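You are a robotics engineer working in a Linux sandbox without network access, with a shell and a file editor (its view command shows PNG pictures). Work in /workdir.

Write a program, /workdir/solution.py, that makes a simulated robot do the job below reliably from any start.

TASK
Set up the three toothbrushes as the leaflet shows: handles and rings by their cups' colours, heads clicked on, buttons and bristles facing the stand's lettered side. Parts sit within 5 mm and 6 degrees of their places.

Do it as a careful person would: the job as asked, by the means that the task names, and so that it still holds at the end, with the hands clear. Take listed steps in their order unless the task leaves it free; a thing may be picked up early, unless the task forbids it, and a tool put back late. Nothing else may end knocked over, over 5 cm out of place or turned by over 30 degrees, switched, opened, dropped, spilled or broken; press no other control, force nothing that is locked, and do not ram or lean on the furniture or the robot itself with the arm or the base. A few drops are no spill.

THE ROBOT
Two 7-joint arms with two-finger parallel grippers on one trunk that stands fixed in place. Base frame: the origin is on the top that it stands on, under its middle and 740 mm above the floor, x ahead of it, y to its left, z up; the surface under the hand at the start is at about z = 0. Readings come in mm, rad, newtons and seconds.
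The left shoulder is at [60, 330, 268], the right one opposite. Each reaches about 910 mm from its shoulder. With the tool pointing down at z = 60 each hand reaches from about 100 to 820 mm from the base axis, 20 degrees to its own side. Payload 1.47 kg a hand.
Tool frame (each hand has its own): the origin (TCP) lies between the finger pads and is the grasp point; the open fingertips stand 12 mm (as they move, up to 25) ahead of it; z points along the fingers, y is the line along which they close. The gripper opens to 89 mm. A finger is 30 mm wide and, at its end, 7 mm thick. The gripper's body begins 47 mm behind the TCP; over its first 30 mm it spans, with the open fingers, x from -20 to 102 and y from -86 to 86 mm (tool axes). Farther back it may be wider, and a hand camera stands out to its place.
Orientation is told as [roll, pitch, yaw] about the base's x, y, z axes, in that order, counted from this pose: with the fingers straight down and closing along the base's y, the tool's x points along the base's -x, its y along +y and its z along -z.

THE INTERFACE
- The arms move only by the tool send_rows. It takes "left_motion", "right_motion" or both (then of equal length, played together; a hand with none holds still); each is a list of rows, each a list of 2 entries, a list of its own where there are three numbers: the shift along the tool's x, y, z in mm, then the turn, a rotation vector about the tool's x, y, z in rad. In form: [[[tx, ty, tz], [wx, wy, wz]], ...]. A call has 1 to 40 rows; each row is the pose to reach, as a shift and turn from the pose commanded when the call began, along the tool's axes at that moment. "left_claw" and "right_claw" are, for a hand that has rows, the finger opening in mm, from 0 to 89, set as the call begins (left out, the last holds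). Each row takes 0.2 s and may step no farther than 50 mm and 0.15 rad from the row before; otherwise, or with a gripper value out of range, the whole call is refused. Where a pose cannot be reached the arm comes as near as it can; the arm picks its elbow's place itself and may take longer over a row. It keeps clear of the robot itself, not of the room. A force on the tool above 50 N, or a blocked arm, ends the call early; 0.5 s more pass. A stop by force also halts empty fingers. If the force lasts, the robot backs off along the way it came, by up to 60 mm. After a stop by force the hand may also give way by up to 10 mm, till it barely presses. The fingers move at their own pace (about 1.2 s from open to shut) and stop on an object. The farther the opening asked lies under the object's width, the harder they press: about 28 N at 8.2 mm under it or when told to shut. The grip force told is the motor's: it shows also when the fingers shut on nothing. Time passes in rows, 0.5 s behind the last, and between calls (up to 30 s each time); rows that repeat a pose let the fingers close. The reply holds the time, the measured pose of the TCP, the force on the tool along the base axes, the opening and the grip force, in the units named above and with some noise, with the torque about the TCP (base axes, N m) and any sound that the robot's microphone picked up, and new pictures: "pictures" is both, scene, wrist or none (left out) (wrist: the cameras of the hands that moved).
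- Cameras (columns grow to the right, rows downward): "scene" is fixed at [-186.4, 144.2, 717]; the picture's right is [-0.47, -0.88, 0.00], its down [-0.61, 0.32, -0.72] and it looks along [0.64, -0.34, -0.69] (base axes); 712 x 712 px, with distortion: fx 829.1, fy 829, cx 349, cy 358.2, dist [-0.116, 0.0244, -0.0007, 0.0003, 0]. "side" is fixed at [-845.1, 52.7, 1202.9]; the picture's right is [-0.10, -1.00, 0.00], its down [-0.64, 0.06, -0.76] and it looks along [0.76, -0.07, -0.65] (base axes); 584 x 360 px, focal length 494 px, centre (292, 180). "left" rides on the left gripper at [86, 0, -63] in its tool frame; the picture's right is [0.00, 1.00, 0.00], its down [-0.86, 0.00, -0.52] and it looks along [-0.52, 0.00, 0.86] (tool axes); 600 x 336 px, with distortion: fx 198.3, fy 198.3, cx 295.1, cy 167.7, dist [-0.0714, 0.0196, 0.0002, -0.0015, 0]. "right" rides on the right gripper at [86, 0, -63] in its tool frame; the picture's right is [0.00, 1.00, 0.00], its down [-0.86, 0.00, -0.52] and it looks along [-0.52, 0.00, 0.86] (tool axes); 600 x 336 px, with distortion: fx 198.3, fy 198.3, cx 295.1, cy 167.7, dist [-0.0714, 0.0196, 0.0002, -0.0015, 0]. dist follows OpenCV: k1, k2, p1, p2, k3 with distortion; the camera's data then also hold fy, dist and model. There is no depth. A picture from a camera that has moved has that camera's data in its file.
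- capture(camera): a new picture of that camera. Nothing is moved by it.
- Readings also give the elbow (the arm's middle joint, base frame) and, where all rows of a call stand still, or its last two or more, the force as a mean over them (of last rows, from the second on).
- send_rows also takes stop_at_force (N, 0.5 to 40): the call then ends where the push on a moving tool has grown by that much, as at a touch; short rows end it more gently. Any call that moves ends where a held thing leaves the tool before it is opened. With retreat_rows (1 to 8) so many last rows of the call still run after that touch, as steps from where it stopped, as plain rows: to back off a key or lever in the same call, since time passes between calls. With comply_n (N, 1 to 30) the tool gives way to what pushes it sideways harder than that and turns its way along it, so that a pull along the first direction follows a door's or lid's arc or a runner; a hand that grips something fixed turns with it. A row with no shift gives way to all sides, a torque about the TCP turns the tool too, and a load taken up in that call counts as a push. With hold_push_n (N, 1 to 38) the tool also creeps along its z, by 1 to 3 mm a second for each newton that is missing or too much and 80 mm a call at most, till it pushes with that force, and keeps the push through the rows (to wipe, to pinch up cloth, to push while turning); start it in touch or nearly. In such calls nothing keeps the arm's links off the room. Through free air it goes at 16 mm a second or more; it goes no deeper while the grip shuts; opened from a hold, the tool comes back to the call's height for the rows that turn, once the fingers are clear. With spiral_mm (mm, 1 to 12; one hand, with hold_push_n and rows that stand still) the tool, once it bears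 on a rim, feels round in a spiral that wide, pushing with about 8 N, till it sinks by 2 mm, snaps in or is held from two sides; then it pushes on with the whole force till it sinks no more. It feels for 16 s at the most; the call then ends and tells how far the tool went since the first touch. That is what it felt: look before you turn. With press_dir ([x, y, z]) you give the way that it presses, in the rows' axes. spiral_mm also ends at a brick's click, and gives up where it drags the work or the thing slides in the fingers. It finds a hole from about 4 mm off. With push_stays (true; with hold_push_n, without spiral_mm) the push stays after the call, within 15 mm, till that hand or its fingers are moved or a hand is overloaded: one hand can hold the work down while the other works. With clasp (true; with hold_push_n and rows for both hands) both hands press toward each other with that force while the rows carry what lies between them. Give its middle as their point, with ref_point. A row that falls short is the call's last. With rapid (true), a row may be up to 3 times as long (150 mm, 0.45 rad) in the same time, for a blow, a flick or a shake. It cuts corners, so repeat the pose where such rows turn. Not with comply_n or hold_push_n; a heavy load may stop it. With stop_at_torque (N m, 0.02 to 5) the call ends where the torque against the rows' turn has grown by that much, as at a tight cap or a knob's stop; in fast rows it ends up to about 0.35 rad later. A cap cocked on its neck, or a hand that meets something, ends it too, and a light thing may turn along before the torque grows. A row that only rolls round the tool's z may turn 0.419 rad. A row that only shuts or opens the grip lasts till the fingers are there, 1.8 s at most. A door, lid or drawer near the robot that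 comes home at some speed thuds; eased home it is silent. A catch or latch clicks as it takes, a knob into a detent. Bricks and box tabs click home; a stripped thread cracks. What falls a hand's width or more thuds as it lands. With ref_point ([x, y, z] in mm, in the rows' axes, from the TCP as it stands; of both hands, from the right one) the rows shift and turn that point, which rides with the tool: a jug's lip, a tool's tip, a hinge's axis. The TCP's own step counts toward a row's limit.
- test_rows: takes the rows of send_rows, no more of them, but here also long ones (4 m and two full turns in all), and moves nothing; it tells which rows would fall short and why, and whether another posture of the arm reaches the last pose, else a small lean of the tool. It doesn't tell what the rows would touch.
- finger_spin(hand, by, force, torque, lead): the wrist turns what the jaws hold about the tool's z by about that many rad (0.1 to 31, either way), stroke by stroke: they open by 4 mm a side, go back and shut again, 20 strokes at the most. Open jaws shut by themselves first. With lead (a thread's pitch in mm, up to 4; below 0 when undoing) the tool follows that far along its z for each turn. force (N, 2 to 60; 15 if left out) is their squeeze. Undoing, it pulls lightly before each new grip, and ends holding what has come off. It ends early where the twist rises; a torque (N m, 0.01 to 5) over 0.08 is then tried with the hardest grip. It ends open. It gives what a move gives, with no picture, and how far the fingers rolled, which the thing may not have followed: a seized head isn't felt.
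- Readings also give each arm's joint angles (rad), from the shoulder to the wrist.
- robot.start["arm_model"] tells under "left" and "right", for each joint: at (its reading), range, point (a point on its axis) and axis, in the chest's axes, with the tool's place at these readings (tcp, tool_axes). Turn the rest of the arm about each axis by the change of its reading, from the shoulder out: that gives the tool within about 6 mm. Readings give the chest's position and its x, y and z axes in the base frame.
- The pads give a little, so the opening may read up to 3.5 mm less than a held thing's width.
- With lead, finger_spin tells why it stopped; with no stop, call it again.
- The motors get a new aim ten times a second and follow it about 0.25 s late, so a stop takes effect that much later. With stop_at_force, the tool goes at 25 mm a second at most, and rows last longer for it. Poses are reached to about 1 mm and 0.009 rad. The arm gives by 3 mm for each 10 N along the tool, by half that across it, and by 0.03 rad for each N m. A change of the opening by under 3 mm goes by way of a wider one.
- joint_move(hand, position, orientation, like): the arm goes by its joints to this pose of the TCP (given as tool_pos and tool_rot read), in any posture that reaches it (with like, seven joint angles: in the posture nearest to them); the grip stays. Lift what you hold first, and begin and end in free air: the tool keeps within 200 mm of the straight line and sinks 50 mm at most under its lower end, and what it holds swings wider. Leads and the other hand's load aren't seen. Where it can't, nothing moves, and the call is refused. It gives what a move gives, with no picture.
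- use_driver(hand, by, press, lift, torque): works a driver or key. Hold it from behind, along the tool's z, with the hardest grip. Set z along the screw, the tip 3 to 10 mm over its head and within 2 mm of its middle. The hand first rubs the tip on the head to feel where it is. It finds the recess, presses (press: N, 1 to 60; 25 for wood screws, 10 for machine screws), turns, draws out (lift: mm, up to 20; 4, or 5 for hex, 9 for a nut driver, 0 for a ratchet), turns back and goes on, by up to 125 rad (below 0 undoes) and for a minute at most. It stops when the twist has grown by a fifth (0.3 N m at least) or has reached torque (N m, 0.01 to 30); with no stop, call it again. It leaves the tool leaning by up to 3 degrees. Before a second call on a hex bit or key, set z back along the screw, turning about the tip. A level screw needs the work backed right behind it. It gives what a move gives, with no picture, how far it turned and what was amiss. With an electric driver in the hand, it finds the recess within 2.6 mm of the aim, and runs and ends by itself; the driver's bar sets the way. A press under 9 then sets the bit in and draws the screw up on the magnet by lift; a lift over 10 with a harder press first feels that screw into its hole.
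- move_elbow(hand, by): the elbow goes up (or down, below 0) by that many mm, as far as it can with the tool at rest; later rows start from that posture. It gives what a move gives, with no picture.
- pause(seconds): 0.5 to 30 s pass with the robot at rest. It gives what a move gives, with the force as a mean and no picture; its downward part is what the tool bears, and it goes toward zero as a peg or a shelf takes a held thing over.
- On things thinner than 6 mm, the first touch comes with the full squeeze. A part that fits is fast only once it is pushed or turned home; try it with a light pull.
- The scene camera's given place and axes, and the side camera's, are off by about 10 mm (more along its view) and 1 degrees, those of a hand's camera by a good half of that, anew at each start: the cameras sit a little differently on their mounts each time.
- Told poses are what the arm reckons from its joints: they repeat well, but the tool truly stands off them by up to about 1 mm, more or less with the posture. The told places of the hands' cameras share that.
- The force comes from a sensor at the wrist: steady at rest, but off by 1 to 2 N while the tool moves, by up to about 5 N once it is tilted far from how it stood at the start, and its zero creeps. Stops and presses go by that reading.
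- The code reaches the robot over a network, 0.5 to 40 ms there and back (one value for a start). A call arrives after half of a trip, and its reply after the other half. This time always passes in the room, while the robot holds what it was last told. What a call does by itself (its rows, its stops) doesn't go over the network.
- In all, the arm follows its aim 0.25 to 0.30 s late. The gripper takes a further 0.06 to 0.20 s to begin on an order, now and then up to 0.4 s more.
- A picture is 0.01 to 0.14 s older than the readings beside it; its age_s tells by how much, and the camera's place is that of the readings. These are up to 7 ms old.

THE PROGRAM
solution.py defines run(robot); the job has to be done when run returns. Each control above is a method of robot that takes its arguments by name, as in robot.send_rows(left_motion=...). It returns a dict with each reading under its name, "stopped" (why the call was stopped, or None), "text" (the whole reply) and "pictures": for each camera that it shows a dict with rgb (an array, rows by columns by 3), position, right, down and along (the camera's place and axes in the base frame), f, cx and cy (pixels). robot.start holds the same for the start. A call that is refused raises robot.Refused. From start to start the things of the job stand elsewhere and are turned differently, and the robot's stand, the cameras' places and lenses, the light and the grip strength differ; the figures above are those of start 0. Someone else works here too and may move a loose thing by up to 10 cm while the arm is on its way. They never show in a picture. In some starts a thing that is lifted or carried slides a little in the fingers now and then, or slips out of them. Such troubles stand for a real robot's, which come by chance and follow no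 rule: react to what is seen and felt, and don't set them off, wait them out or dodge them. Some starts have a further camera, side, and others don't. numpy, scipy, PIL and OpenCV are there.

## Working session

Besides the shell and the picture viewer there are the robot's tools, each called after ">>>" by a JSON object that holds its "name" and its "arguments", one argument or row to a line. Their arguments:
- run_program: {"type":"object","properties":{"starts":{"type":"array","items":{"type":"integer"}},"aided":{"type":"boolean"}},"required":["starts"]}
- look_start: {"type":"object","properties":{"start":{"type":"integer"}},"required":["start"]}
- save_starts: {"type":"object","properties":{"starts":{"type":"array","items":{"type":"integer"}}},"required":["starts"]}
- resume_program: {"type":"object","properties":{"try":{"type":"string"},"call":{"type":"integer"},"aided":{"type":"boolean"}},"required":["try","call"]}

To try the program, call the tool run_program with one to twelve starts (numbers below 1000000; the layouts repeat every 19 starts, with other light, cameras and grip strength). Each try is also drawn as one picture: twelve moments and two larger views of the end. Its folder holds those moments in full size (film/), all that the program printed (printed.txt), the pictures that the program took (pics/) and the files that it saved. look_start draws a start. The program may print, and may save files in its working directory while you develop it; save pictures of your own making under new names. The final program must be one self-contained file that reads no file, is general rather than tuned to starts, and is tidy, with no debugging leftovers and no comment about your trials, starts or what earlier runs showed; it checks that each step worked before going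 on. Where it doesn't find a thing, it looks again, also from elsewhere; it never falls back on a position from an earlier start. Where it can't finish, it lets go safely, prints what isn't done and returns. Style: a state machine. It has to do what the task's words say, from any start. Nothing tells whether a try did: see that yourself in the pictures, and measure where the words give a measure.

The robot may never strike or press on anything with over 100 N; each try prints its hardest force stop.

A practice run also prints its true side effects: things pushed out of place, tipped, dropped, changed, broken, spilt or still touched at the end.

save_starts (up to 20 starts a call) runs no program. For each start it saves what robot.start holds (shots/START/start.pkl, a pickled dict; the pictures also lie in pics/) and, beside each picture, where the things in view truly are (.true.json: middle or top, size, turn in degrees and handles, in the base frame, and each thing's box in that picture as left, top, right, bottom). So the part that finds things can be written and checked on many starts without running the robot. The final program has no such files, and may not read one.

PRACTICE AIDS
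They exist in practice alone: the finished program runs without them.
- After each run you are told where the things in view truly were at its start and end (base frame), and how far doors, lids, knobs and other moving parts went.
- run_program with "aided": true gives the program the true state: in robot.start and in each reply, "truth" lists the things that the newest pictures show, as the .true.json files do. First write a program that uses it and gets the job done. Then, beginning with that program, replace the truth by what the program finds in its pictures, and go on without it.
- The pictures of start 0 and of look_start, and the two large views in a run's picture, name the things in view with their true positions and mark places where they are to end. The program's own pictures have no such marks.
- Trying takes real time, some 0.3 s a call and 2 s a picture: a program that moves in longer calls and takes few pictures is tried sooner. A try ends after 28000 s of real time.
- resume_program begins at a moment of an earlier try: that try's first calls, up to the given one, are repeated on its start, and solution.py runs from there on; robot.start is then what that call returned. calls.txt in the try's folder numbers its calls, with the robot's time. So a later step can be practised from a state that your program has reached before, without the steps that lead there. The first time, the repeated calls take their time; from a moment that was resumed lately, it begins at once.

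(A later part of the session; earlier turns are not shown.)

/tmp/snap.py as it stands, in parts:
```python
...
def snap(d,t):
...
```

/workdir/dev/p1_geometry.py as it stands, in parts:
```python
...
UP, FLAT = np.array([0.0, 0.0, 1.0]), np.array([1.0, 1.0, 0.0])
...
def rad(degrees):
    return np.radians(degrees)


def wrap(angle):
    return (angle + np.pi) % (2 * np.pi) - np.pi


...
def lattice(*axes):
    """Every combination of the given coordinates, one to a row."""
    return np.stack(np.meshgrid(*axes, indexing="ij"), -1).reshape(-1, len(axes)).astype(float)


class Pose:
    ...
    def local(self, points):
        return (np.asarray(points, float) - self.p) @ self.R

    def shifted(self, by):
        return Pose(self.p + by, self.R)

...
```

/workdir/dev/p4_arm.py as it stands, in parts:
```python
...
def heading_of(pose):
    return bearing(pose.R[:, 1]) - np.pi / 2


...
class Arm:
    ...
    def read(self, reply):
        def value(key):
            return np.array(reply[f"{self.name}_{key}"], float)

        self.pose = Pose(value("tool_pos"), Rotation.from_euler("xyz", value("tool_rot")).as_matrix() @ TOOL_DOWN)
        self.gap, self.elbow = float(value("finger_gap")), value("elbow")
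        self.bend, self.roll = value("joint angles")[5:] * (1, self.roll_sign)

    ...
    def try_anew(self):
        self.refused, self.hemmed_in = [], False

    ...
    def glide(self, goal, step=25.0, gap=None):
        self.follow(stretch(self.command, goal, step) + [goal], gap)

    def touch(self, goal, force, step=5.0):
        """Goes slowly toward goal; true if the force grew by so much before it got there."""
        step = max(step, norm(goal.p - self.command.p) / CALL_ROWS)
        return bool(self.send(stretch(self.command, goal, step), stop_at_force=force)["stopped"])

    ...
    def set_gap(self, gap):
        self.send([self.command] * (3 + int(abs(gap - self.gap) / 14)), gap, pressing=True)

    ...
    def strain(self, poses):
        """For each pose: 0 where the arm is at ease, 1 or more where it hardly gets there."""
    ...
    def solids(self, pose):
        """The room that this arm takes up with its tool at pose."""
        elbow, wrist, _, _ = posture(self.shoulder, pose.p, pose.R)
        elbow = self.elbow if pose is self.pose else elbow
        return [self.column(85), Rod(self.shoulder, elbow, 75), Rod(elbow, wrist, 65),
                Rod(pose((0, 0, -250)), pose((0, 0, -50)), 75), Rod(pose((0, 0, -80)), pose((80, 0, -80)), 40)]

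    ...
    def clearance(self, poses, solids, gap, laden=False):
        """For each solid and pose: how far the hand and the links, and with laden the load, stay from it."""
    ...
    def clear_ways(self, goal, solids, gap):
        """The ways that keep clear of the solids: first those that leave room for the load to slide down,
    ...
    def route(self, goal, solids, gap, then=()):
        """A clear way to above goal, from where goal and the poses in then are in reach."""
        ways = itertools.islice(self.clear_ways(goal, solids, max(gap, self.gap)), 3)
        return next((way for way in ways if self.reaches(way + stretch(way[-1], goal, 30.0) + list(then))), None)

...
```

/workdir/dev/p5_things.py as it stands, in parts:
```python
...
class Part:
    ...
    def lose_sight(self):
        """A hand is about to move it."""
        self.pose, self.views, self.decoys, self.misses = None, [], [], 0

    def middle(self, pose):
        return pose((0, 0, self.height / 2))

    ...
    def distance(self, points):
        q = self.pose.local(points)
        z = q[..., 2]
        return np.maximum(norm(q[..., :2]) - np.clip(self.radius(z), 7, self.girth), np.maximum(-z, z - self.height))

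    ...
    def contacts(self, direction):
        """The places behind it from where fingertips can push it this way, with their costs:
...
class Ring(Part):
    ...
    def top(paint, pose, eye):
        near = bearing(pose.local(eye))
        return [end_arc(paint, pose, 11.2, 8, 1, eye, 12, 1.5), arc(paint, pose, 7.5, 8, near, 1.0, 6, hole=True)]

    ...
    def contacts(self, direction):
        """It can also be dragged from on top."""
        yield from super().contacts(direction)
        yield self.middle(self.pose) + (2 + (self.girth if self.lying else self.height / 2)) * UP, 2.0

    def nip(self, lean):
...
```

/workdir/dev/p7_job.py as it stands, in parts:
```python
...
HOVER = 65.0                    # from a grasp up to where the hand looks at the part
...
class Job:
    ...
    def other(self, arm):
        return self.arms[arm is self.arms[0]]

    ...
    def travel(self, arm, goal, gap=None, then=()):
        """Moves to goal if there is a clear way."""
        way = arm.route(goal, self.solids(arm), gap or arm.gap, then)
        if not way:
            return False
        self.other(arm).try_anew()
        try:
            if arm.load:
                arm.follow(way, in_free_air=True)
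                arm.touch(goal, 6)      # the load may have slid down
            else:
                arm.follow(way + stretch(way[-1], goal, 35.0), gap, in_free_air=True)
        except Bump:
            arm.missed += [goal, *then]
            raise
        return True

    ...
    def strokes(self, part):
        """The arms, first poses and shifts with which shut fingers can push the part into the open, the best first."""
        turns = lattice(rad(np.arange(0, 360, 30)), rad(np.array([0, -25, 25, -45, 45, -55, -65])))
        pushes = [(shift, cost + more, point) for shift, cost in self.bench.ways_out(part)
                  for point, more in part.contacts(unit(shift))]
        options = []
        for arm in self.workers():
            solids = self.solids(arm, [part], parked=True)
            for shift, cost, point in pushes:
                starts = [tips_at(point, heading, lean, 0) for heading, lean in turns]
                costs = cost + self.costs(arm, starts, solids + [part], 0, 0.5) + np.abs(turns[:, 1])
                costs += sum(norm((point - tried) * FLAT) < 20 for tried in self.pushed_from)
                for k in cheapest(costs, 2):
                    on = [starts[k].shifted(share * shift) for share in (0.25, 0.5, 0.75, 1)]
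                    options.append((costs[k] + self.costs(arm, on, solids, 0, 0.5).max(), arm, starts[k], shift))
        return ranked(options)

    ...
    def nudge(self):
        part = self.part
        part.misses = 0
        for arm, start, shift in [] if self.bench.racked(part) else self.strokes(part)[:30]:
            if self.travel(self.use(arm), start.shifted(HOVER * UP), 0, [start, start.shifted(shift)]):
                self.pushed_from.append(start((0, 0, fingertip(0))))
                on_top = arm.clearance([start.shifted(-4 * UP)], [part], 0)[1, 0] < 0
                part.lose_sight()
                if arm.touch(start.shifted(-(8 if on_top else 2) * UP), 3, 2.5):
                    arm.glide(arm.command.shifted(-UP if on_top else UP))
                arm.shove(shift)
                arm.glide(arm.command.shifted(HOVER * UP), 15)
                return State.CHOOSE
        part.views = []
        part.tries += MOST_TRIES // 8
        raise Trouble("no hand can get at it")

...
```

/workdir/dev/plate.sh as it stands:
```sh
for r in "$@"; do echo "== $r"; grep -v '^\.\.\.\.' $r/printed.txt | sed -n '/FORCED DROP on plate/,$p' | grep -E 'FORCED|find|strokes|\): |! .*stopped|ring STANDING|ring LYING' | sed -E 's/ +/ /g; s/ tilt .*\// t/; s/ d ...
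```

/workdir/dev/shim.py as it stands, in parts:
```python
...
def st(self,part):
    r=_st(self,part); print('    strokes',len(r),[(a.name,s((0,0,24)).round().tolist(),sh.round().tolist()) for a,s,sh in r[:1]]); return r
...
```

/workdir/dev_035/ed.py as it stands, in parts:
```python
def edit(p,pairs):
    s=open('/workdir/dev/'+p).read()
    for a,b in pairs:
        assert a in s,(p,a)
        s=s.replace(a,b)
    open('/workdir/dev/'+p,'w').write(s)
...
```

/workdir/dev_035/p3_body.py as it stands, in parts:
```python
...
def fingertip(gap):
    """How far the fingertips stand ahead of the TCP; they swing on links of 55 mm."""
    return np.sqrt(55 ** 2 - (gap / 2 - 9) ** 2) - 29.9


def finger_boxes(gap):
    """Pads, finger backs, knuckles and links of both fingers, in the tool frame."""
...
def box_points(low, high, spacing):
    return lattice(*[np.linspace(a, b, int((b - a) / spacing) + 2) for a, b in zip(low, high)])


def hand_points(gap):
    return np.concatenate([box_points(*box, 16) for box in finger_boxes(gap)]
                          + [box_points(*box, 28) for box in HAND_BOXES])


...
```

>>> {"name": "run_program", "arguments": {
  "starts": [2],
  "aided": true
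}}

```text
start 2: the program ran to its end; ended at 196 s after 113 calls; force stops 0; side effects: none; picture: runs/040_start2/film.png
truly, at the start (base frame, mm): charging stand middle [375.0, -178.0, 17.0], turned 109.0 degrees; pink toothbrush handle middle [269.0, 78.0, 88.0], turned -15.0 degrees; pink ring middle [451.0, -356.0, 4.0], turned 159.0 degrees; yellow toothbrush handle middle [318.0, 28.0, 88.0], turned -70.0 degrees; yellow ring middle [202.0, -184.0, 4.0], turned -162.0 degrees; teal toothbrush handle middle [219.0, 127.0, 88.0], turned -35.0 degrees; teal ring middle [317.0, -313.0, 4.0], turned 131.0 degrees; brush head middle [592.0, -248.0, 52.0], turned -65.0 degrees; brush head middle [636.0, -291.0, 52.0], turned -30.0 degrees; brush head middle [678.0, -334.0, 52.0], turned -10.0 degrees; leaflet middle [622.0, -42.0, 133.0], turned -41.0 degrees
truly, at the end (base frame, mm): charging stand middle [375.0, -178.0, 17.0], turned 109.0 degrees; pink toothbrush handle middle [269.0, 78.0, 88.0], turned -15.0 degrees; pink ring middle [421.0, -528.0, 4.0], turned 153.0 degrees; yellow toothbrush handle middle [318.0, 28.0, 88.0], turned -70.0 degrees; yellow ring middle [202.0, -184.0, 4.0], turned -162.0 degrees; teal toothbrush handle middle [219.0, 127.0, 88.0], turned -35.0 degrees; teal ring middle [317.0, -313.0, 4.0], turned 131.0 degrees; brush head middle [592.0, -248.0, 52.0], turned -65.0 degrees; brush head middle [636.0, -291.0, 52.0], turned -30.0 degrees; brush head middle [678.0, -334.0, 52.0], turned -10.0 degrees; leaflet middle [622.0, -42.0, 133.0], turned -41.0 degrees
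-45 0 0 0 hit False dz -6.6 -6.8 F [-0.5, -0.3, 3.1] along 13 side 0 up 0
-45 0 1.5 0 hit True dz -2.1 -3.2 F [-0.2, -0.7, -1.0] along 9 side 2 up 0
-45 0 -1.5 0 hit False dz -6.5 -6.8 F [0.2, -1.1, 2.4] along 13 side -2 up 0
-45 0 3 0 hit True dz -1.3 -2.0 F [-0.3, -0.6, 0.1] along 9 side 4 up 0
-45 0 -3 0 hit False dz -6.6 -6.8 F [0.5, 0.4, 4.3] along 13 side -4 up 0
-45 -3 0 0 hit False dz -6.6 -6.6 F [0.3, -0.6, 1.9] along 10 side -0 up 0
-45 3 0 0 hit True dz -6.2 -6.5 F [-0.2, -1.2, 0.1] along 15 side -0 up 0
-60 0 0 0 hit True dz -4.7 -5.0 F [-0.3, -0.4, 2.3] along 13 side 0 up 0
-60 0 2 0 hit True dz -1.3 -2.2 F [-0.4, -0.7, -1.5] along 11 side 2 up 0
-60 0 -2 0 hit True dz -5.0 -4.7 F [0.3, -0.2, 2.0] along 13 side -2 up 0
-45 0 8.5 10 hit False dz -7.3 -8.2 F [0.0, 0.0, 2.2] along 13 side 0 up 0
-45 0 11 10 hit False dz -6.6 -7.4 F [-0.2, 0.0, 0.2] along 12 side 3 up 0
-45 0 6 10 hit False dz -7.0 -7.5 F [-0.6, 0.2, 1.7] along 12 side -3 up 0
-25 0 2 0 hit True dz -3.4 -4.8 F [0.0, 0.1, -0.2] along 10 side 2 up 0
-25 0 -2 0 hit True dz -3.6 -4.8 F [0.0, 0.1, -0.3] along 9 side -1 up 0
```

```bash
cd /workdir; cat > /tmp/e4.py <<'E'
exec(open('/workdir/dev/ed.py').read())
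edit('p5_things.py',[('''        """It can also be dragged from on top."""
        yield from super().contacts(direction)
        yield self.middle(self.pose) + (2 + (self.girth if self.lying else self.height / 2)) * UP, 2.0
''','''        """The fingertips' edge also catches in its hole."""
        yield from super().contacts(direction)
        if not self.lying:
            yield self.pose((0, 0, self.height - 2)), 1.0
''')])
edit('p3_body.py',[('''    return np.concatenate([box_points(*box, 16) for box in finger_boxes(gap)]
''','''    tips = lattice(np.arange(-15, 16, 5), (-gap / 2 - 7, gap / 2 + 7), (fingertip(gap),))
    return np.concatenate([tips] + [box_points(*box, 16) for box in finger_boxes(gap)]
''')])
edit('p4_arm.py',[("self.clear_ways(goal, solids, max(gap, self.gap))","self.clear_ways(goal, solids, gap)")])
edit('p7_job.py',[('''        way = arm.route(goal, self.solids(arm), gap or arm.gap, then)
        if not way:
            return False
        self.other(arm).try_anew()
''','''        opening = arm.gap if gap is None else gap
        way = arm.route(goal, self.solids(arm), opening, then)
        if not way:
            return False
        self.other(arm).try_anew()
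        if opening < arm.gap - 3:
            arm.set_gap(opening)
'''),
('''lattice(rad(np.arange(0, 360, 30)), rad(np.array([0, -25, 25, -45, 45, -55, -65])))''','''lattice(rad(np.arange(0, 360, 20)), rad(np.array([0, -25, 25, -45, -55, -65])))'''),
('''                costs = cost + self.costs(arm, starts, solids + [part], 0, 0.5) + np.abs(turns[:, 1])
''','''                beside = [part] if part.distance(point) > 0 else []
                costs = cost + self.costs(arm, starts, solids + beside, 0, 0.5) + np.abs(turns[:, 1])
'''),
('''                on_top = arm.clearance([start.shifted(-4 * UP)], [part], 0)[1, 0] < 0
                part.lose_sight()
                if arm.touch(start.shifted(-(8 if on_top else 2) * UP), 3, 2.5):
                    arm.glide(arm.command.shifted(-UP if on_top else UP))
''','''                hooked = arm.clearance([start], [part], 0).min() < 0
                part.lose_sight()
                if arm.touch(start.shifted(-2 * UP), 3, 2.5) and not hooked:
                    arm.glide(arm.command.shifted(UP))
''')])
E
python3 /tmp/e4.py; cat > /tmp/t6.py <<'E'
exec(open('/tmp/snap.py').read())
import re
for run,name in (('036_start171','teal'),('036_start172','yellow'),('036_start175','yellow'),('036_start174','yellow'),('036_start174','teal'),('036_start178','yellow'),('036_start178','teal'),('036_start179','yellow'),('036_start179','teal'),('036_start180','yellow'),('036_start180','teal'),('035_start153','teal'),('035_start157','yellow'),('035_start159','teal'),('032_start38','pink')):
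    ts=[int(m[1]) for m in re.finditer(r'\[(\d+)s/\d+\] nudge '+name+' ring',open('runs/'+run+'/printed.txt').read())]
    if not ts: print(run,name,'no nudge'); continue
    t=ts[0]; J,V=snap('runs/'+run,t); p=J.part=J.bench.rings[name]; st=J.bench.stand.pose
    if not p.pose: print(run,'no pose'); continue
    t0=time.time(); S=J.strokes(p)
    print(run,p.name,'local',np.round(st.local(p.pose.p)),len(S),'%.0fs'%(time.time()-t0),end=' ')
    for a,s,sh in S[:1]:
        so=J.solids(a,parked=True); h=s.shifted(HOVER*UP)
        c=a.clearance([s.shifted(z*UP) for z in (0,20,65)],so,0)
        print(a.name,'lean',round(np.degrees(np.arccos(-s.R[2,2]))),'head',round(np.degrees(wrap(heading_of(s)-st.yaw))),'shift',np.round(sh@st.R)[:2],'strain',np.round(a.strain([s,h]),1),'clear',c.min(0).round(1),'ways',len(list(itertools.islice(a.clear_ways(h,so,0),3))),end='')
    print()
E
python3 /tmp/t6.py
```

```text
036_start171 teal ring local [ 64. -36.   8.] 26 4s left lean 45 head -41 shift [-47. -65.] strain [0.3 0.3] clear [-2.   5.8  6.9] ways 3
036_start172 yellow ring local [ 41. -11.   8.] 4 4s left lean 55 head -101 shift [-15. -79.] strain [0.1 0. ] clear [-2.   4.7  7.5] ways 3
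036_start175 yellow ring local [-29. -27.   8.] 14 4s left lean 55 head -129 shift [ 50. -63.] strain [0.4 0.3] clear [-2.   8.6  8.9] ways 3
036_start174 yellow ring local [-52.  33.   8.] 0 3s 
036_start174 teal ring local [ 85. -41.   8.] 25 3s right lean 45 head -142 shift [ 11. -79.] strain [0.4 0.2] clear [-2.   7.7  9.9] ways 3
036_start178 yellow ring local [29. 24.  8.] 14 4s left lean 45 head 115 shift [49. 63.] strain [0.1 0. ] clear [-2.   4.2  5.9] ways 3
036_start178 teal no nudge
036_start179 yellow ring local [-11. -39.   8.] 22 4s left lean 55 head -101 shift [ 29. -74.] strain [0.5 0.4] clear [-2.   9.9 10.3] ways 3
036_start179 teal no nudge
036_start180 yellow ring local [-41. -38.   8.] 24 4s left lean 25 head 73 shift [-69. -41.] strain [0. 0.] clear [-2.   6.3  8.4] ways 3
036_start180 teal ring local [25. 34. 15.] 1 5s right lean 55 head 33 shift [-77.  20.] strain [0.6 0.6] clear [0.6 2.8 3.8] ways 3
035_start153 teal ring local [ 19. -32.   8.] 19 4s right lean 55 head -140 shift [-43. -67.] strain [0.5 0.3] clear [-2.   4.5  7.2] ways 3
035_start157 yellow ring local [-24.  31.   8.] 16 4s right lean 45 head 63 shift [-8. 80.] strain [0.7 0.7] clear [-2.   6.5  7.2] ways 0
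035_start159 teal ring local [35.  8.  8.] 9 4s left lean 55 head 96 shift [20. 78.] strain [0.2 0.1] clear [-2.   4.4  7.2] ways 1
032_start38 pink ring local [-34.  20.   8.] 10 4s right lean 45 head 77 shift [21. 77.] strain [0.4 0.3] clear [-2.   6.2  9. ] ways 3
```

```bash
cd /workdir; for s in 176 177; do echo == $s; grep -v '^\.\.\.\.' runs/036_start$s/printed.txt | sed -n '/FORCED DROP pink/,$p' | grep -E 'FORCED|find|strokes|hover|\): |! |LYING|STANDING a' | sed -E 's/ +/ /g; s/ d=\[[^]]*\]//' | cut -c1-130 | head -34; done
```

```text
== 176
 FORCED DROP pink handle [153.7 68.3 225.4]
carry (pink handle): dropped on purpose
 find [24, 25, 26] False
 find [27, 28, 29] False
 find [30, 31, 32] False
 find [33, 34, 35] False
 find [] False
 find [36, 37, 38] False
 find [39, 40, 41] False
search (pink handle): not found
 find [42, 43, 44] [ 9.1 -6.7 9. ] err [ 11.1 -36.7 -3. ] yaw 11.2 tilt 105.2/91
 #45 pink handle LYING x1 a=0.16 at [ 4.5 -13.6 12.9] err [ 6.5 -43.6 0.9] yaw 21.0 tilt 93.0/91
 #46 pink handle LYING x1 a=0.09 at [ 25.1 -28.7 13.7] err [ 27.1 -58.7 1.7] yaw -170.6 tilt 89.8/91
 #47 pink handle LYING x1 a=0.10 at [ 4.7 -10.3 13.8] err [ 6.7 -40.3 1.8] yaw 15.5 tilt 89.7/91
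 find [45, 46, 47] False
 find [48, 49, 50] False
 find [] False
 find [51, 52, 53] False
 find [54, 55, 56] [-41. 67.7 -2.1] err [-39. 37.7 -14.1] yaw -123.4 tilt 59.8/91
locate (pink handle): no hand can look at it
locate (pink handle): no hand can look at it
 find [57, 58, 59] False
 find [60, 61, 62] False
 find [63, 64, 65] False
 find [] False
 find [66, 67, 68] False
 find [69, 70, 71] False
 find [72, 73, 74] [ -5.7 133.7 23.1] err [ -3.7 103.7 11.1] yaw -40.2 tilt 80.7/91
 #75 pink handle LYING x1 a=0.17 at [ -9. 102.8 27.1] err [-7. 72.8 15.1] yaw 146.8 tilt 101.4/91
 #76 pink handle LYING x1 a=0.19 at [-15.3 104.2 13.8] err [-13.3 74.2 1.8] yaw 142.3 tilt 90.2/91
 #77 pink handle LYING x1 a=0.17 at [-14.4 104.4 13.8] err [-12.4 74.4 1.8] yaw 141.3 tilt 90.1/91
 find [75, 76, 77] False
 find [78, 79, 80] False
 find [81, 82, 83] False
== 177
 FORCED DROP pink handle [162.6 112.7 225.1]
carry (pink handle): dropped on purpose
 find [24, 25, 26] [123.7 158.7 88. ] err [-19.3 23.7 -7. ] yaw -11.9 tilt 0.5/23
 #27 pink handle STANDING a=0.31 err [-15. 21.9 -7. ] yaw -11.8 tilt 0.8/23
 #28 pink handle STANDING a=0.38 err [-15. 25.6 -7. ] yaw -11.9 tilt 0.8/23
 #29 pink handle STANDING a=0.38 err [-14.9 27. -7. ] yaw -11.9 tilt 0.6/23
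 find [27, 28, 29] [144.6 125.9 100. ] err [ 1.6 -9.1 5. ] yaw -116.7 tilt 27.6/23
 #30 pink handle STANDING a=0.62 err [ 1.2 -2.7 2.2] yaw -116.8 tilt 27.4/23
 #31 pink handle STANDING a=0.62 err [ 1. -4.2 2.8] yaw -116.7 tilt 27.1/23
 hover right ([-40.0, 0.0], 130.0) roll -1.6 unreachable 0
 #32 pink handle STANDING a=0.92 err [-0.9 -2. 1.3] yaw -22.9 tilt 24.9/23
 hover right ([20.0, -12.0], 130.0) roll -2.96 unreachable 1
 #33 pink handle STANDING a=0.79 err [-0.3 -2.4 1.7] yaw -2.8 tilt 24.5/23
pick (pink handle): the fingers met something on the way down
 hover right ([-20.0, 12.0], 130.0) roll -2.14 unreachable 2
 #34 pink handle STANDING a=1.00 err [-0.9 -3.1 1.7] yaw -2.9 tilt 24.0/23
pick (pink handle): the fingers met something on the way down
 strokes 0 []
nudge (pink handle): no hand can get at it
 #35 pink handle STANDING a=1.00 err [-1.8 -5.6 3.6] yaw -3.0 tilt 23.0/20
 hover right ([40.0, 0.0], 130.0) roll 2.93 unreachable 0
 #36 pink handle STANDING a=0.94 err [ 0.7 -6.3 4.6] yaw -3.0 tilt 23.1/20
pick (pink handle): the fingers met something on the way down
 hover right ([-40.0, 0.0], 130.0) roll -1.95 unreachable 0
 #37 pink handle STANDING a=0.98 err [-2. -3.2 2.9] yaw -3.2 tilt 22.1/20
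pick (pink handle): the fingers met something on the way down
 hover left ([20.0, 36.0], 130.0) down roll 0.39 unreachable 2
 #38 pink handle STANDING a=1.00 err [-1.7 -5.6 3.5] yaw -2.3 tilt 21.6/20
pick (pink handle): the fingers didn't close on it
 strokes 0 []
nudge (pink handle): no hand can get at it
 #39 pink handle STANDING a=0.88 err [ 1.4 -9.2 5.8] yaw 0.4 tilt 21.7/20
 hover right ([-90.0, 0.0], 130.0) roll -1.15 unreachable 1
 #40 pink handle STANDING a=0.94 err [ 1.1 -1.5 3.4] yaw 0.7 tilt 21.6/20
```

```bash
cd /workdir; for s in 178 179; do echo == $s; grep -v '^\.\.\.\.' runs/036_start$s/printed.txt | sed -n '/FORCED DROP on plate teal/,$p' | grep -E 'FORCED|find|strokes|hover|\): |! |ring LYING|ring STANDING a|seated' | sed -E 's/ +/ /g; s/ d=\[[^]]*\]//' | cut -c1-110 | head -16; done
```

```text
== 178
 FORCED DROP on plate teal ring [ 32.9 -15.6 0. ]
 ! 757.9 heard: thud
place (teal ring): something fell
 find [59, 60, 61] [406.9 -84. 12. ] err [-0.1 0. 0. ] tilt 0.0/0
 #62 teal ring STANDING a=0.50 err [ 0.2 -0.7 0. ] tilt 0.0/0
 #63 teal ring STANDING a=0.37 err [-0. -1.1 0. ] tilt 0.0/0
 #64 teal ring STANDING a=0.33 err [ 0.8 -0.9 0. ] tilt 0.0/0
 find [62, 63, 64] False
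 find [65, 66, 67] False
 find [68, 69, 70] False
 find [71, 72, 73] False
 find [74, 75, 76] False
 find [77, 78, 79] [258.9 339.4 15.2] err [-148.1 423.4 3.2] tilt 88.0/0
 #80 teal ring LYING x1 a=0.00 at [258.9 339.4 11.5] err [-148.1 423.4 -0.5] tilt 90.0/0
 #81 teal ring LYING x1 a=0.00 at [258.9 339.4 11.5] err [-148.1 423.4 -0.5] tilt 90.0/0
 #82 teal ring LYING x1 a=0.00 at [258.9 339.4 11.5] err [-148.1 423.4 -0.5] tilt 90.0/0
== 179
 FORCED DROP on plate teal ring [ 41.1 -23.8 0. ]
 ! 846.7 heard: thud
place (teal ring): something fell
 find [74, 75, 76] [304.5 202.1 12. ] err [ 0.5 -0.9 -0. ] tilt 0.0/0
 #77 teal ring STANDING a=0.20 err [ 1.6 0.1 -0. ] tilt 0.0/0
 #78 teal ring STANDING a=0.23 err [6.4 5.2 0. ] tilt 0.0/0
 #79 teal ring STANDING a=0.23 err [ 0.4 0.5 -0. ] tilt 0.0/0
 find [77, 78, 79] False
 find [80, 81, 82] False
 find [83, 84, 85] False
 find [86, 87, 88] False
 find [89, 90, 91] False
 find [92, 93, 94] False
 find [95, 96, 97] False
 find [98, 99, 100] False
 find [101, 102, 103] False
```

```bash
cd /workdir; ls; ls dev; wc -l dev/p*.py; ls runs | tail -20
```

```text
__pycache__
dev
dev_024
dev_025
dev_032
dev_033
dev_035
pics
runs
shots
solution.py
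start0
build.py
ed.py
geo.py
lay.py
lib0.py
m1.py
m2.py
m3.py
m4.py
m5.py
m6.py
m7.py
mk.sh
mont.py
off.py
p1_geometry.py
p2_view.py
p3_body.py
p4_arm.py
p5_things.py
p6_bench.py
p7_job.py
pics.py
plate.sh
shim.py
solution_033.py
sum.sh
t1.py
t10.py
t11.py
t12.py
t13.py
t14.py
t15.py
t16.py
t2.py
t3.py
t4.py
t5.py
t6.py
t7.py
t8.py
t9.py
x1.py
x2.py
x3.py
x4.py
yawerr.py
yaws.py
   111 dev/p1_geometry.py
   201 dev/p2_view.py
    88 dev/p3_body.py
   316 dev/p4_arm.py
   388 dev/p5_things.py
   353 dev/p6_bench.py
   570 dev/p7_job.py
    11 dev/pics.py
  2038 total
035_start156
035_start157
035_start158
035_start159
035_start160
035_start162
036_start171
036_start172
036_start173
036_start174
036_start175
036_start176
036_start177
036_start178
036_start179
036_start180
037_start3
038_start2
039_start2
040_start2
```

```bash
cd /workdir; cat dev/p6_bench.py
```

```text
# ----------------------------------------------------------------------------
# What is known about the bench
# ----------------------------------------------------------------------------

CELL = 6.0
FLOOR = lattice(np.arange(-300, 1200, CELL), np.arange(-1080, 1080, CELL), (0,)).reshape(250, 360, 3)
SHELF_DEPTH, SHELF_FOOT = 190.0, 510.0
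BARE_RACK, FULL_RACK = 24.0, 190.0
# How far a pose may be off in x, y, z and about them: on a known support, anywhere, and in the fingers.
FLAT_ON_BENCH = (8, 8, 0.01, 1e-4, 1e-4, 0.03)
STANDING = (10, 10, 0.3, 0.012, 0.012, 0.2)
RESTING = (8, 0.7, 8, 0.04, 0.15, 1e-4)
PROPPED = (12, 12, 12, 0.2, 0.2, 1e-4)
IN_CUP = (0.7, 0.7, 0.3, 0.02, 0.02, 0.1)
ON_SHAFT = (1, 1, 2, 0.01, 0.01, 0.1)
GRIPPED = (1, 1, 0.7, 0.02, 0.02)
SLID = (1, 1, 3, 0.02, 0.02)
AGREES, FOUND, IN_PLACE = 0.6, 0.55, 0.45


def floor_map(views, paint):
    """For each cell of FLOOR: 1 if a view shows this paint there, -1 if they show others, 0 if unseen."""
    result = np.zeros(FLOOR.shape[:2], np.float32)
    for view in views:
        pixels = view.project(FLOOR)
        shown = (sample(view.open_area(), pixels) > 0.9) & (unit(FLOOR - view.camera.p)[..., 2] < -0.4)
        result[shown & (result == 0)] = -1
        result[shown & (sample(view.paint(paint), pixels) > 0.5)] = 1
    return result


def patches(mask, width, least):
    """The cells of each connected patch that is so many cells wide and of at least this area."""
    count, labels = cv2.connectedComponents(cv2.morphologyEx(np.uint8(mask), cv2.MORPH_OPEN, np.ones((width, width))))
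    cells = [FLOOR[labels == label] for label in range(1, count)]
    return [patch for patch in cells if len(patch) * CELL ** 2 >= least]


def measure(part, guess, views, spread, faced, pivot=0.0, reaches=NEAR_EDGES):
    """The part's pose fitted to the views, and how well they agree."""
    x = fit(lambda x, view: part.outline(guess.nudged(x, pivot), view.camera.p, faced), views, spread, reaches)
    pose = guess.nudged(x, pivot)
    return pose, np.mean([agreement(view, part.outline(pose, view.camera.p, faced)) for view in views])


def measure_loose(part, guess, views):
    """As measure, for a part that stands, or else lies either way round, on the bench or propped on something."""
    if guess.tilt < rad(40):
        return measure(part, guess, views, STANDING, False)
    fits, pivot = [], part.height / 2
    for way in (guess, part.reversed(guess)):
        fits += [(measure(part, part.resting(way), views, RESTING, False, pivot), 0.12),
                 (measure(part, way, views, PROPPED, False, pivot, (14, 9, *NEAR_EDGES)), 0.0)]
    scores = [agrees + bonus + part.alike(pose, views) + part.top_seen(pose, views) for (pose, agrees), bonus in fits]
    return fits[np.argmax(scores)][0]


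class Bench:
    def __init__(self, columns, fixtures):
        self.columns, self.fixtures = columns, fixtures
        self.stand, self.leaflet, self.top = Stand(), None, None
        self.walls, self.racks = [], []
        self.handles = {colour: Handle(colour) for colour in COLOURS}
        self.rings = {colour: Ring(colour) for colour in COLOURS}
        self.heads = {colour: Head(colour) for colour in COLOURS}
        self.parts = [*self.handles.values(), *self.rings.values(), *self.heads.values()]

    def furniture(self):
        return self.walls + self.fixtures + ([self.leaflet.solid()] if self.leaflet else [])

    def solids(self, but=()):
        solids = [Block([UP], [-4])] + self.furniture() + self.racks
        if self.stand.pose and self.stand not in but:
            solids += self.stand.solids()
        return solids + [part for part in self.parts if part.pose and part not in but]

    def open_places(self, eye, known=()):
        """A test for places that can hold a part and aren't hidden from the eye by the leaflet or known things."""
        screens = [self.leaflet.solid(), *known] if self.leaflet else known

        def allowed(places):
            free = self.top.distance(places) < -10
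            for solid in self.columns + self.fixtures:
                free &= solid.distance(places) > 8
            sight = (eye - places) / np.maximum(eye[2] - places[:, 2:], 1)
            for screen, rise in itertools.product(screens, (0, 10, 20, *range(30, 270, 12))):
                free[free] = screen.distance(places[free] + rise * sight[free]) > 2
            return free

        return allowed

    def free_spots(self, part):
        """Places on the bench with room all round, near to both arms."""
        spots = lattice(np.arange(150, 650, 25), np.arange(-450, 451, 25), (4,))
        tall = [solid.distance(spots) - 90 for solid in self.columns + self.fixtures]
        walls = [wall.distance(spots) - 180 for wall in self.walls[:3]]
        rest = [solid.distance(spots) for solid in self.solids([part])[1:]]
        room = np.min([-self.top.distance(spots), *tall, *walls, *rest], 0)
        scores = np.minimum(room, 120) - norm(spots - (330, 0, 0)) / 8
        return spots[best_apart(scores + 100, spots, 0, 90, 4)] * FLAT

    def ways_out(self, part):
        """Shifts that bring a part into the open without driving it against anything, each with its cost."""
        shifts = np.concatenate([length * level(rad(np.arange(0, 360, 22.5))) for length in (40, 80)])
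        swept = part.pose(part.hull(0)) + np.linspace(0, 1, 9)[:, None, None, None] * shifts[:, None]
        room = np.min([solid.distance(swept).min(-1) for solid in self.solids([part])[1:] + self.columns], 0)
        to_go = np.min([norm(part.pose.p + shifts - spot) for spot in self.free_spots(part)], 0)
        gains = np.minimum(room[-1], 30) - 5 * np.maximum(min(room[0, 0], 0) - room.min(0), 0) - to_go / 4
        best = np.argsort(-gains)[:12]
        return [(shifts[k], (gains.max() - gains[k]) / 20) for k in best]

    def map_room(self, views, rack_height):
        """Finds the bench's top, the walls round it, and the racks and the leaflet on it."""
        top = floor_map(views, "bench")
        cells = np.concatenate(patches(top > 0, 13, 20000) + [np.zeros((1, 3))])
        yaw = min(rad(np.arange(-80, 80, 0.5)), key=lambda yaw: np.ptp(cells @ level(yaw)))
        frame = upright((0, 0, 0), yaw)
        low, high = frame.local(cells).min(0), frame.local(cells).max(0)
        self.top = block(frame, low - 1e3 * UP, high + 1e3 * UP)
        # A wall with a shelf on brackets runs behind the bench, and there may be a wall past either end.
        back, left, _ = frame.R.T
        shoulders = [column.a @ left for column in self.columns]
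        self.walls = [Block([-back], [10 - high[0]]),
                      Block([-left], [-max(high[1] + 40, max(shoulders) + 250)]),
                      Block([left], [min(low[1] - 40, min(shoulders) - 250)]),
                      Block([-back, -unit(back + UP)], [SHELF_DEPTH - high[0], -(high[0] + SHELF_FOOT) / 2 ** 0.5])]
        wood = cv2.morphologyEx(np.uint8((floor_map(views, "wood") > 0) & (top <= 0)), cv2.MORPH_CLOSE, np.ones((3, 3)))
        self.racks = []
        for patch in patches(wood, 3, 3500):
            middle, size, degrees = cv2.minAreaRect(np.float32(patch[:, :2]))
            if self.top.distance(np.array([*middle, 0])) < -60:
                half = np.array(size) / 2
                self.racks.append(block(upright((*middle, 0), rad(degrees)), (*-half, 0), (*half, rack_height)))
        self.find_leaflet(top, views, yaw - np.pi / 2)

    def lower_head_rack(self):
        for k, rack in enumerate(self.racks):
            if any(head.pose and rack.distance(head.pose.p) < 0 for head in self.heads.values()):
                self.racks[k] = Block([*rack.normals, UP], [*rack.offsets, Head.RACKED + 1])

    def find_leaflet(self, top, views, square):
        """The leaflet's foot is a straight edge of its width, with bench before it and at both ends."""
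        offsets = lattice(np.arange(-45, 46), np.arange(-45, 46), (0,)).reshape(91, 91, 3) * CELL
        inside = self.top.distance(FLOOR) < -100
        best = 0.45, None
        for yaw in square + rad(np.arange(-45, 46, 3)):
            x, y, _ = np.moveaxis(upright((0, 0, 0), yaw).local(offsets), -1, 0)
            under = (np.abs(x) < Leaflet.HALF - 10) & (y > 3) & (y < 60)
            before = (np.abs(x) < Leaflet.HALF) & (y < -3) & (y > -30)
            beside = (np.abs(np.abs(x) - Leaflet.HALF - 25) < 18) & (y > -10) & (y < 40)
            pattern = 0.3 * before / before.sum() + 0.3 * beside / beside.sum() - 0.4 * under / under.sum()
            scores = inside * cv2.filter2D(top, -1, np.float32(pattern), borderType=cv2.BORDER_CONSTANT)
            if scores.max() > best[0]:
                best = scores.max(), upright(FLOOR.reshape(-1, 3)[np.argmax(scores)], yaw)
        if best[1]:
            self.leaflet = Leaflet(best[1])
            x = fit(lambda x, _: self.leaflet.outline(best[1].nudged(x)), views, FLAT_ON_BENCH)
            self.leaflet.pose = best[1].nudged(x)

    def find_stand(self, views):
        score, pose, order = max((self.stand.search(view, self.open_places(view.camera.p)) for view in views),
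                                 key=lambda found: found[0], default=(0, None, None))
        if score > 0.4:
            self.stand.order = order
            self.move_stand(pose)
        return score > 0.4

    def move_stand(self, pose):
        for part in self.parts:
            if part.at_seat and part.pose:
                part.pose = pose @ self.stand.pose.inverse() @ part.pose
        self.stand.pose = pose

    def track_stand(self, view):
        """Measures the stand anew, searching for it if it has been moved."""
        filled, before = [colour for colour in COLOURS if self.handles[colour].at_seat], self.stand.pose
        for _ in range(2):
            guess, eye = self.stand.pose, view.camera.p
            x = fit(lambda x, _: self.stand.outline(guess.nudged(x), eye, filled), [view], FLAT_ON_BENCH)
            pose = guess.nudged(x)
            if agreement(view, self.stand.outline(pose, eye, filled)) > AGREES:
                self.move_stand(upright(pose.p * FLAT, pose.yaw))
                return True
            if not self.find_stand([view]):
                break
        self.move_stand(before)
        return False

    def calibrate(self, arm, views, stand_known):
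        """Finds how the hand camera truly sits from views of the stand's rims from several sides."""
        def sightings(mount):
            arm.mount = mount
            return mount, [self.stand.search(view, self.open_places(view.camera.p))[:2] for view in views]

        # The camera's told place is least sure along its view.
        arm.mount, found = max((sightings(Pose((0, 0, ahead))) for ahead in (0, -14, 14)),
                               key=lambda option: sum(score for score, _ in option[1]))
        seen = [(view, pose) for view, (score, pose) in zip(views, found) if score > 0.65]
        if len(seen) < (2 if stand_known else 3):
            arm.mount = Pose()
            return False
        views = [view for view, _ in seen]
        # A first guess at the stand's place and the camera's shift, from where each view puts the stand.
        terms = [np.hstack([np.eye(2), -view.camera.R[:2]]) for view in views] + [np.eye(2, 5) * 10 * stand_known]
        places = [pose.p[:2] for _, pose in seen] + [self.stand.pose.p[:2] * 10 * stand_known]
        rough = np.linalg.lstsq(np.vstack(terms), np.concatenate(places), rcond=0.01 if stand_known else 0.05)[0]
        yaw, play = bearing(sum(pose.R[:, 0] for _, pose in seen)), 0.3 if stand_known else 10
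        mount = arm.mount.shifted(rough[2:])

        def stand_pose(x):
            arm.mount = mount.nudged(x)
            return upright((*rough[:2] + x[6:8], 0), yaw + x[8])

        x = fit(lambda x, view: self.stand.outline(stand_pose(x), view.camera.p), views,
                (8, 8, 8, 0.01, 0.01, 0.01, play, play, 0.05), (8, 6, 4, 3, 2))
        pose = stand_pose(x)
        arm.calibrated = all(agreement(view, self.stand.outline(pose, view.camera.p)) > 0.75 for view in views)
        if arm.calibrated:
            self.move_stand(pose)
        else:
            arm.mount = Pose()
        return arm.calibrated

    def support(self, part, p):
        """The height at which the part's foot rests at this place."""
        low = p * FLAT + 4 * UP
        if self.stand.pose and self.stand.solids()[0].distance(low) < 0:
            return Handle.SEAT
        return part.RACKED if any(rack.distance(low) < 0 for rack in self.racks) else 0.0

    def racked(self, part):
        """Whether it stands in a rack or in the stand."""
        return not isinstance(part, Ring) and part.pose.tilt < rad(8) and part.pose.p[2] > 2.5

    def candidates(self, part, view, lying):
        """Poses of the part that the picture suggests, but for those that something known explains."""
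        others = [other for other in self.parts if other.pose and other is not part]
        allowed = self.open_places(view.camera.p, others + self.stand.solids()[part.paint != "white":])
        if lying:
            poses = part.guesses(view, allowed, None)
        else:
            poses = [pose for foot in {0.0, Handle.SEAT, part.RACKED} for pose in part.guesses(view, allowed, foot)
                     if abs(self.support(part, pose.p) - foot) < 1]
        return [pose for pose in poses if all(norm(part.middle(pose) - p) > 15 for p in part.decoys)]

    def find(self, part, views, postures=(False, True)):
        """Sets the part's pose to the standing or lying candidate that the views together bear out best."""
        found = []
        for lying in postures:
            poses = [pose for view in views for pose in self.candidates(part, view, lying)]
            if not poses:
                continue
            p, R = stacked(poses)
            scores = np.array([part.likeness(view, p, R[..., 2]) for view in views])
            support = np.nansum(np.clip(scores, 0, 1) ** 2, 0) / (np.isfinite(scores).sum(0) + 0.5)
            for k in best_apart(support, p + R[..., 2] * part.height / 2, 0.15, 20, 3):
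                guess = poses[k] if lying else upright(p[k], bearing(self.top.normals[0]) - np.pi / 2)
                clearest = [views[j] for j in np.argsort(-scores[:, k])[:3] if scores[j, k] > 0.3]
                pose, agrees = measure_loose(part, guess, clearest)
                if agrees > FOUND and self.vacant(part, pose):
                    found.append((agrees + part.alike(pose, views) - 0.1 * lying, pose))
        if found:
            part.pose, part.faced, part.views = max(found, key=lambda option: option[0])[1], 0.0, []
        return bool(found)

    def vacant(self, part, pose):
        """Whether neither the leaflet nor another part is known to be there."""
        if self.leaflet and self.leaflet.solid().distance(pose.p + 10 * UP) < -8:
            return False
        return all(other.distance(part.middle(pose)) > 0 for other in self.parts if other.pose and other is not part)

    def confirm(self, part, view):
        """Measures a loose part in a near view; false if the view doesn't show it where it was."""
        views = part.views[-2:] * int(part.lying) + [view]
        pose, _ = measure_loose(part, part.pose, views)
        if part.alike(part.pose, [view]) > max(part.alike(pose, [view]) + 0.1, 0.9):    # a sheen led the fit astray
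            pose = part.pose
        agrees, alike = agreement(view, part.outline(pose, view.camera.p, False)), part.alike(pose, [view])
        if not (agrees > 0.85 or alike > 0.9 or agrees > AGREES and alike > 0.35) or not self.vacant(part, pose):
            return False
        part.faced *= norm(pose.p - part.pose.p) < 8
        part.pose, part.views = pose, views
        if not part.lying:
            self.face(part, view, STANDING)
        return True

    @staticmethod
    def face(part, view, spread):
        """Measures which way an upright part faces, if its front shows about as clearly as before."""
        guess = part.turned_to_mark(part.pose, view) if part.MARK is not None else None
        if guess:
            pose, _ = measure(part, guess, [view], spread, True)
            clarity = part.clarity(pose, view.camera.p)
            if agreement(view, part.front(pose, view.camera.p)) > AGREES and clarity > 0.7 * part.faced:
                part.pose, part.faced = pose, clarity

    def seat(self, part):
        """The pose that the part has in the finished toothbrush."""
        cup = self.stand.cup(part.colour)
        if isinstance(part, Handle):
            return cup.shifted(Handle.SEAT * UP)
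        return upright(self.handles[part.colour].pose((0, 0, part.SEAT - Handle.SEAT)), cup.yaw)

    def askew(self, part):
        return wrap(part.pose.yaw - self.stand.pose.yaw)

    def track_seat(self, part, view):
        """Measures the stand, and the handle that a ring or a head goes on."""
        if not self.track_stand(view):
            return False
        handle = self.handles[part.colour]
        if part is not handle:
            pose, agrees = measure(handle, handle.pose, [view], IN_CUP, True)
            if agrees < IN_PLACE:
                return False
            handle.pose = pose
        return True

    def check_ring(self, ring, view):
        """A ring that is down shows all round the neck, which on a bare handle hides the shoulder's far side."""
        handle, seat, eye = self.handles[ring.colour], self.seat(ring), view.camera.p
        on_neck = seat.shifted(ring.height * UP)
        down, perched = (agreement(view, Ring.top(ring.paint, pose, eye)) for pose in (seat, on_neck))
        if perched > max(down + 0.3, AGREES):
            ring.pose, handle.ringed = on_neck, False
            return False
        handle.ringed = True
        pose, _ = measure(handle, handle.pose, [view], IN_CUP, True)
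        far_side = bearing(pose.local(eye)) + np.pi + np.array([-0.75, -0.6, -0.45, 0.45, 0.6, 0.75])
        handle.ringed = bool(view.share(ring.paint, around(pose, 9.4, handle.BODY + ring.height, far_side)) > 0.4)
        if handle.ringed:
            handle.pose = pose
        ring.pose = self.seat(ring) if handle.ringed else None
        return handle.ringed

    def check_seat(self, part, view):
        """Whether the part sits in its place. Its pose is measured if it is at or near there, else forgotten."""
        if isinstance(part, Ring):
            return self.check_ring(part, view)
        handle, seat = self.handles[part.colour], self.seat(part)
        if part is not handle:
            self.track_seat(part, view)
        spread = IN_CUP if part is handle else ON_SHAFT
        part.pose, agrees = measure(part, seat, [view], spread, False)
        if agrees < IN_PLACE:
            part.pose = None
            return False
        part.faced = 0.0
        self.face(part, view, spread)
        part.clicked |= part.presses > 1 and part.pose.p[2] < seat.p[2] + 2.5
        return part is handle or part.presses > 0
```

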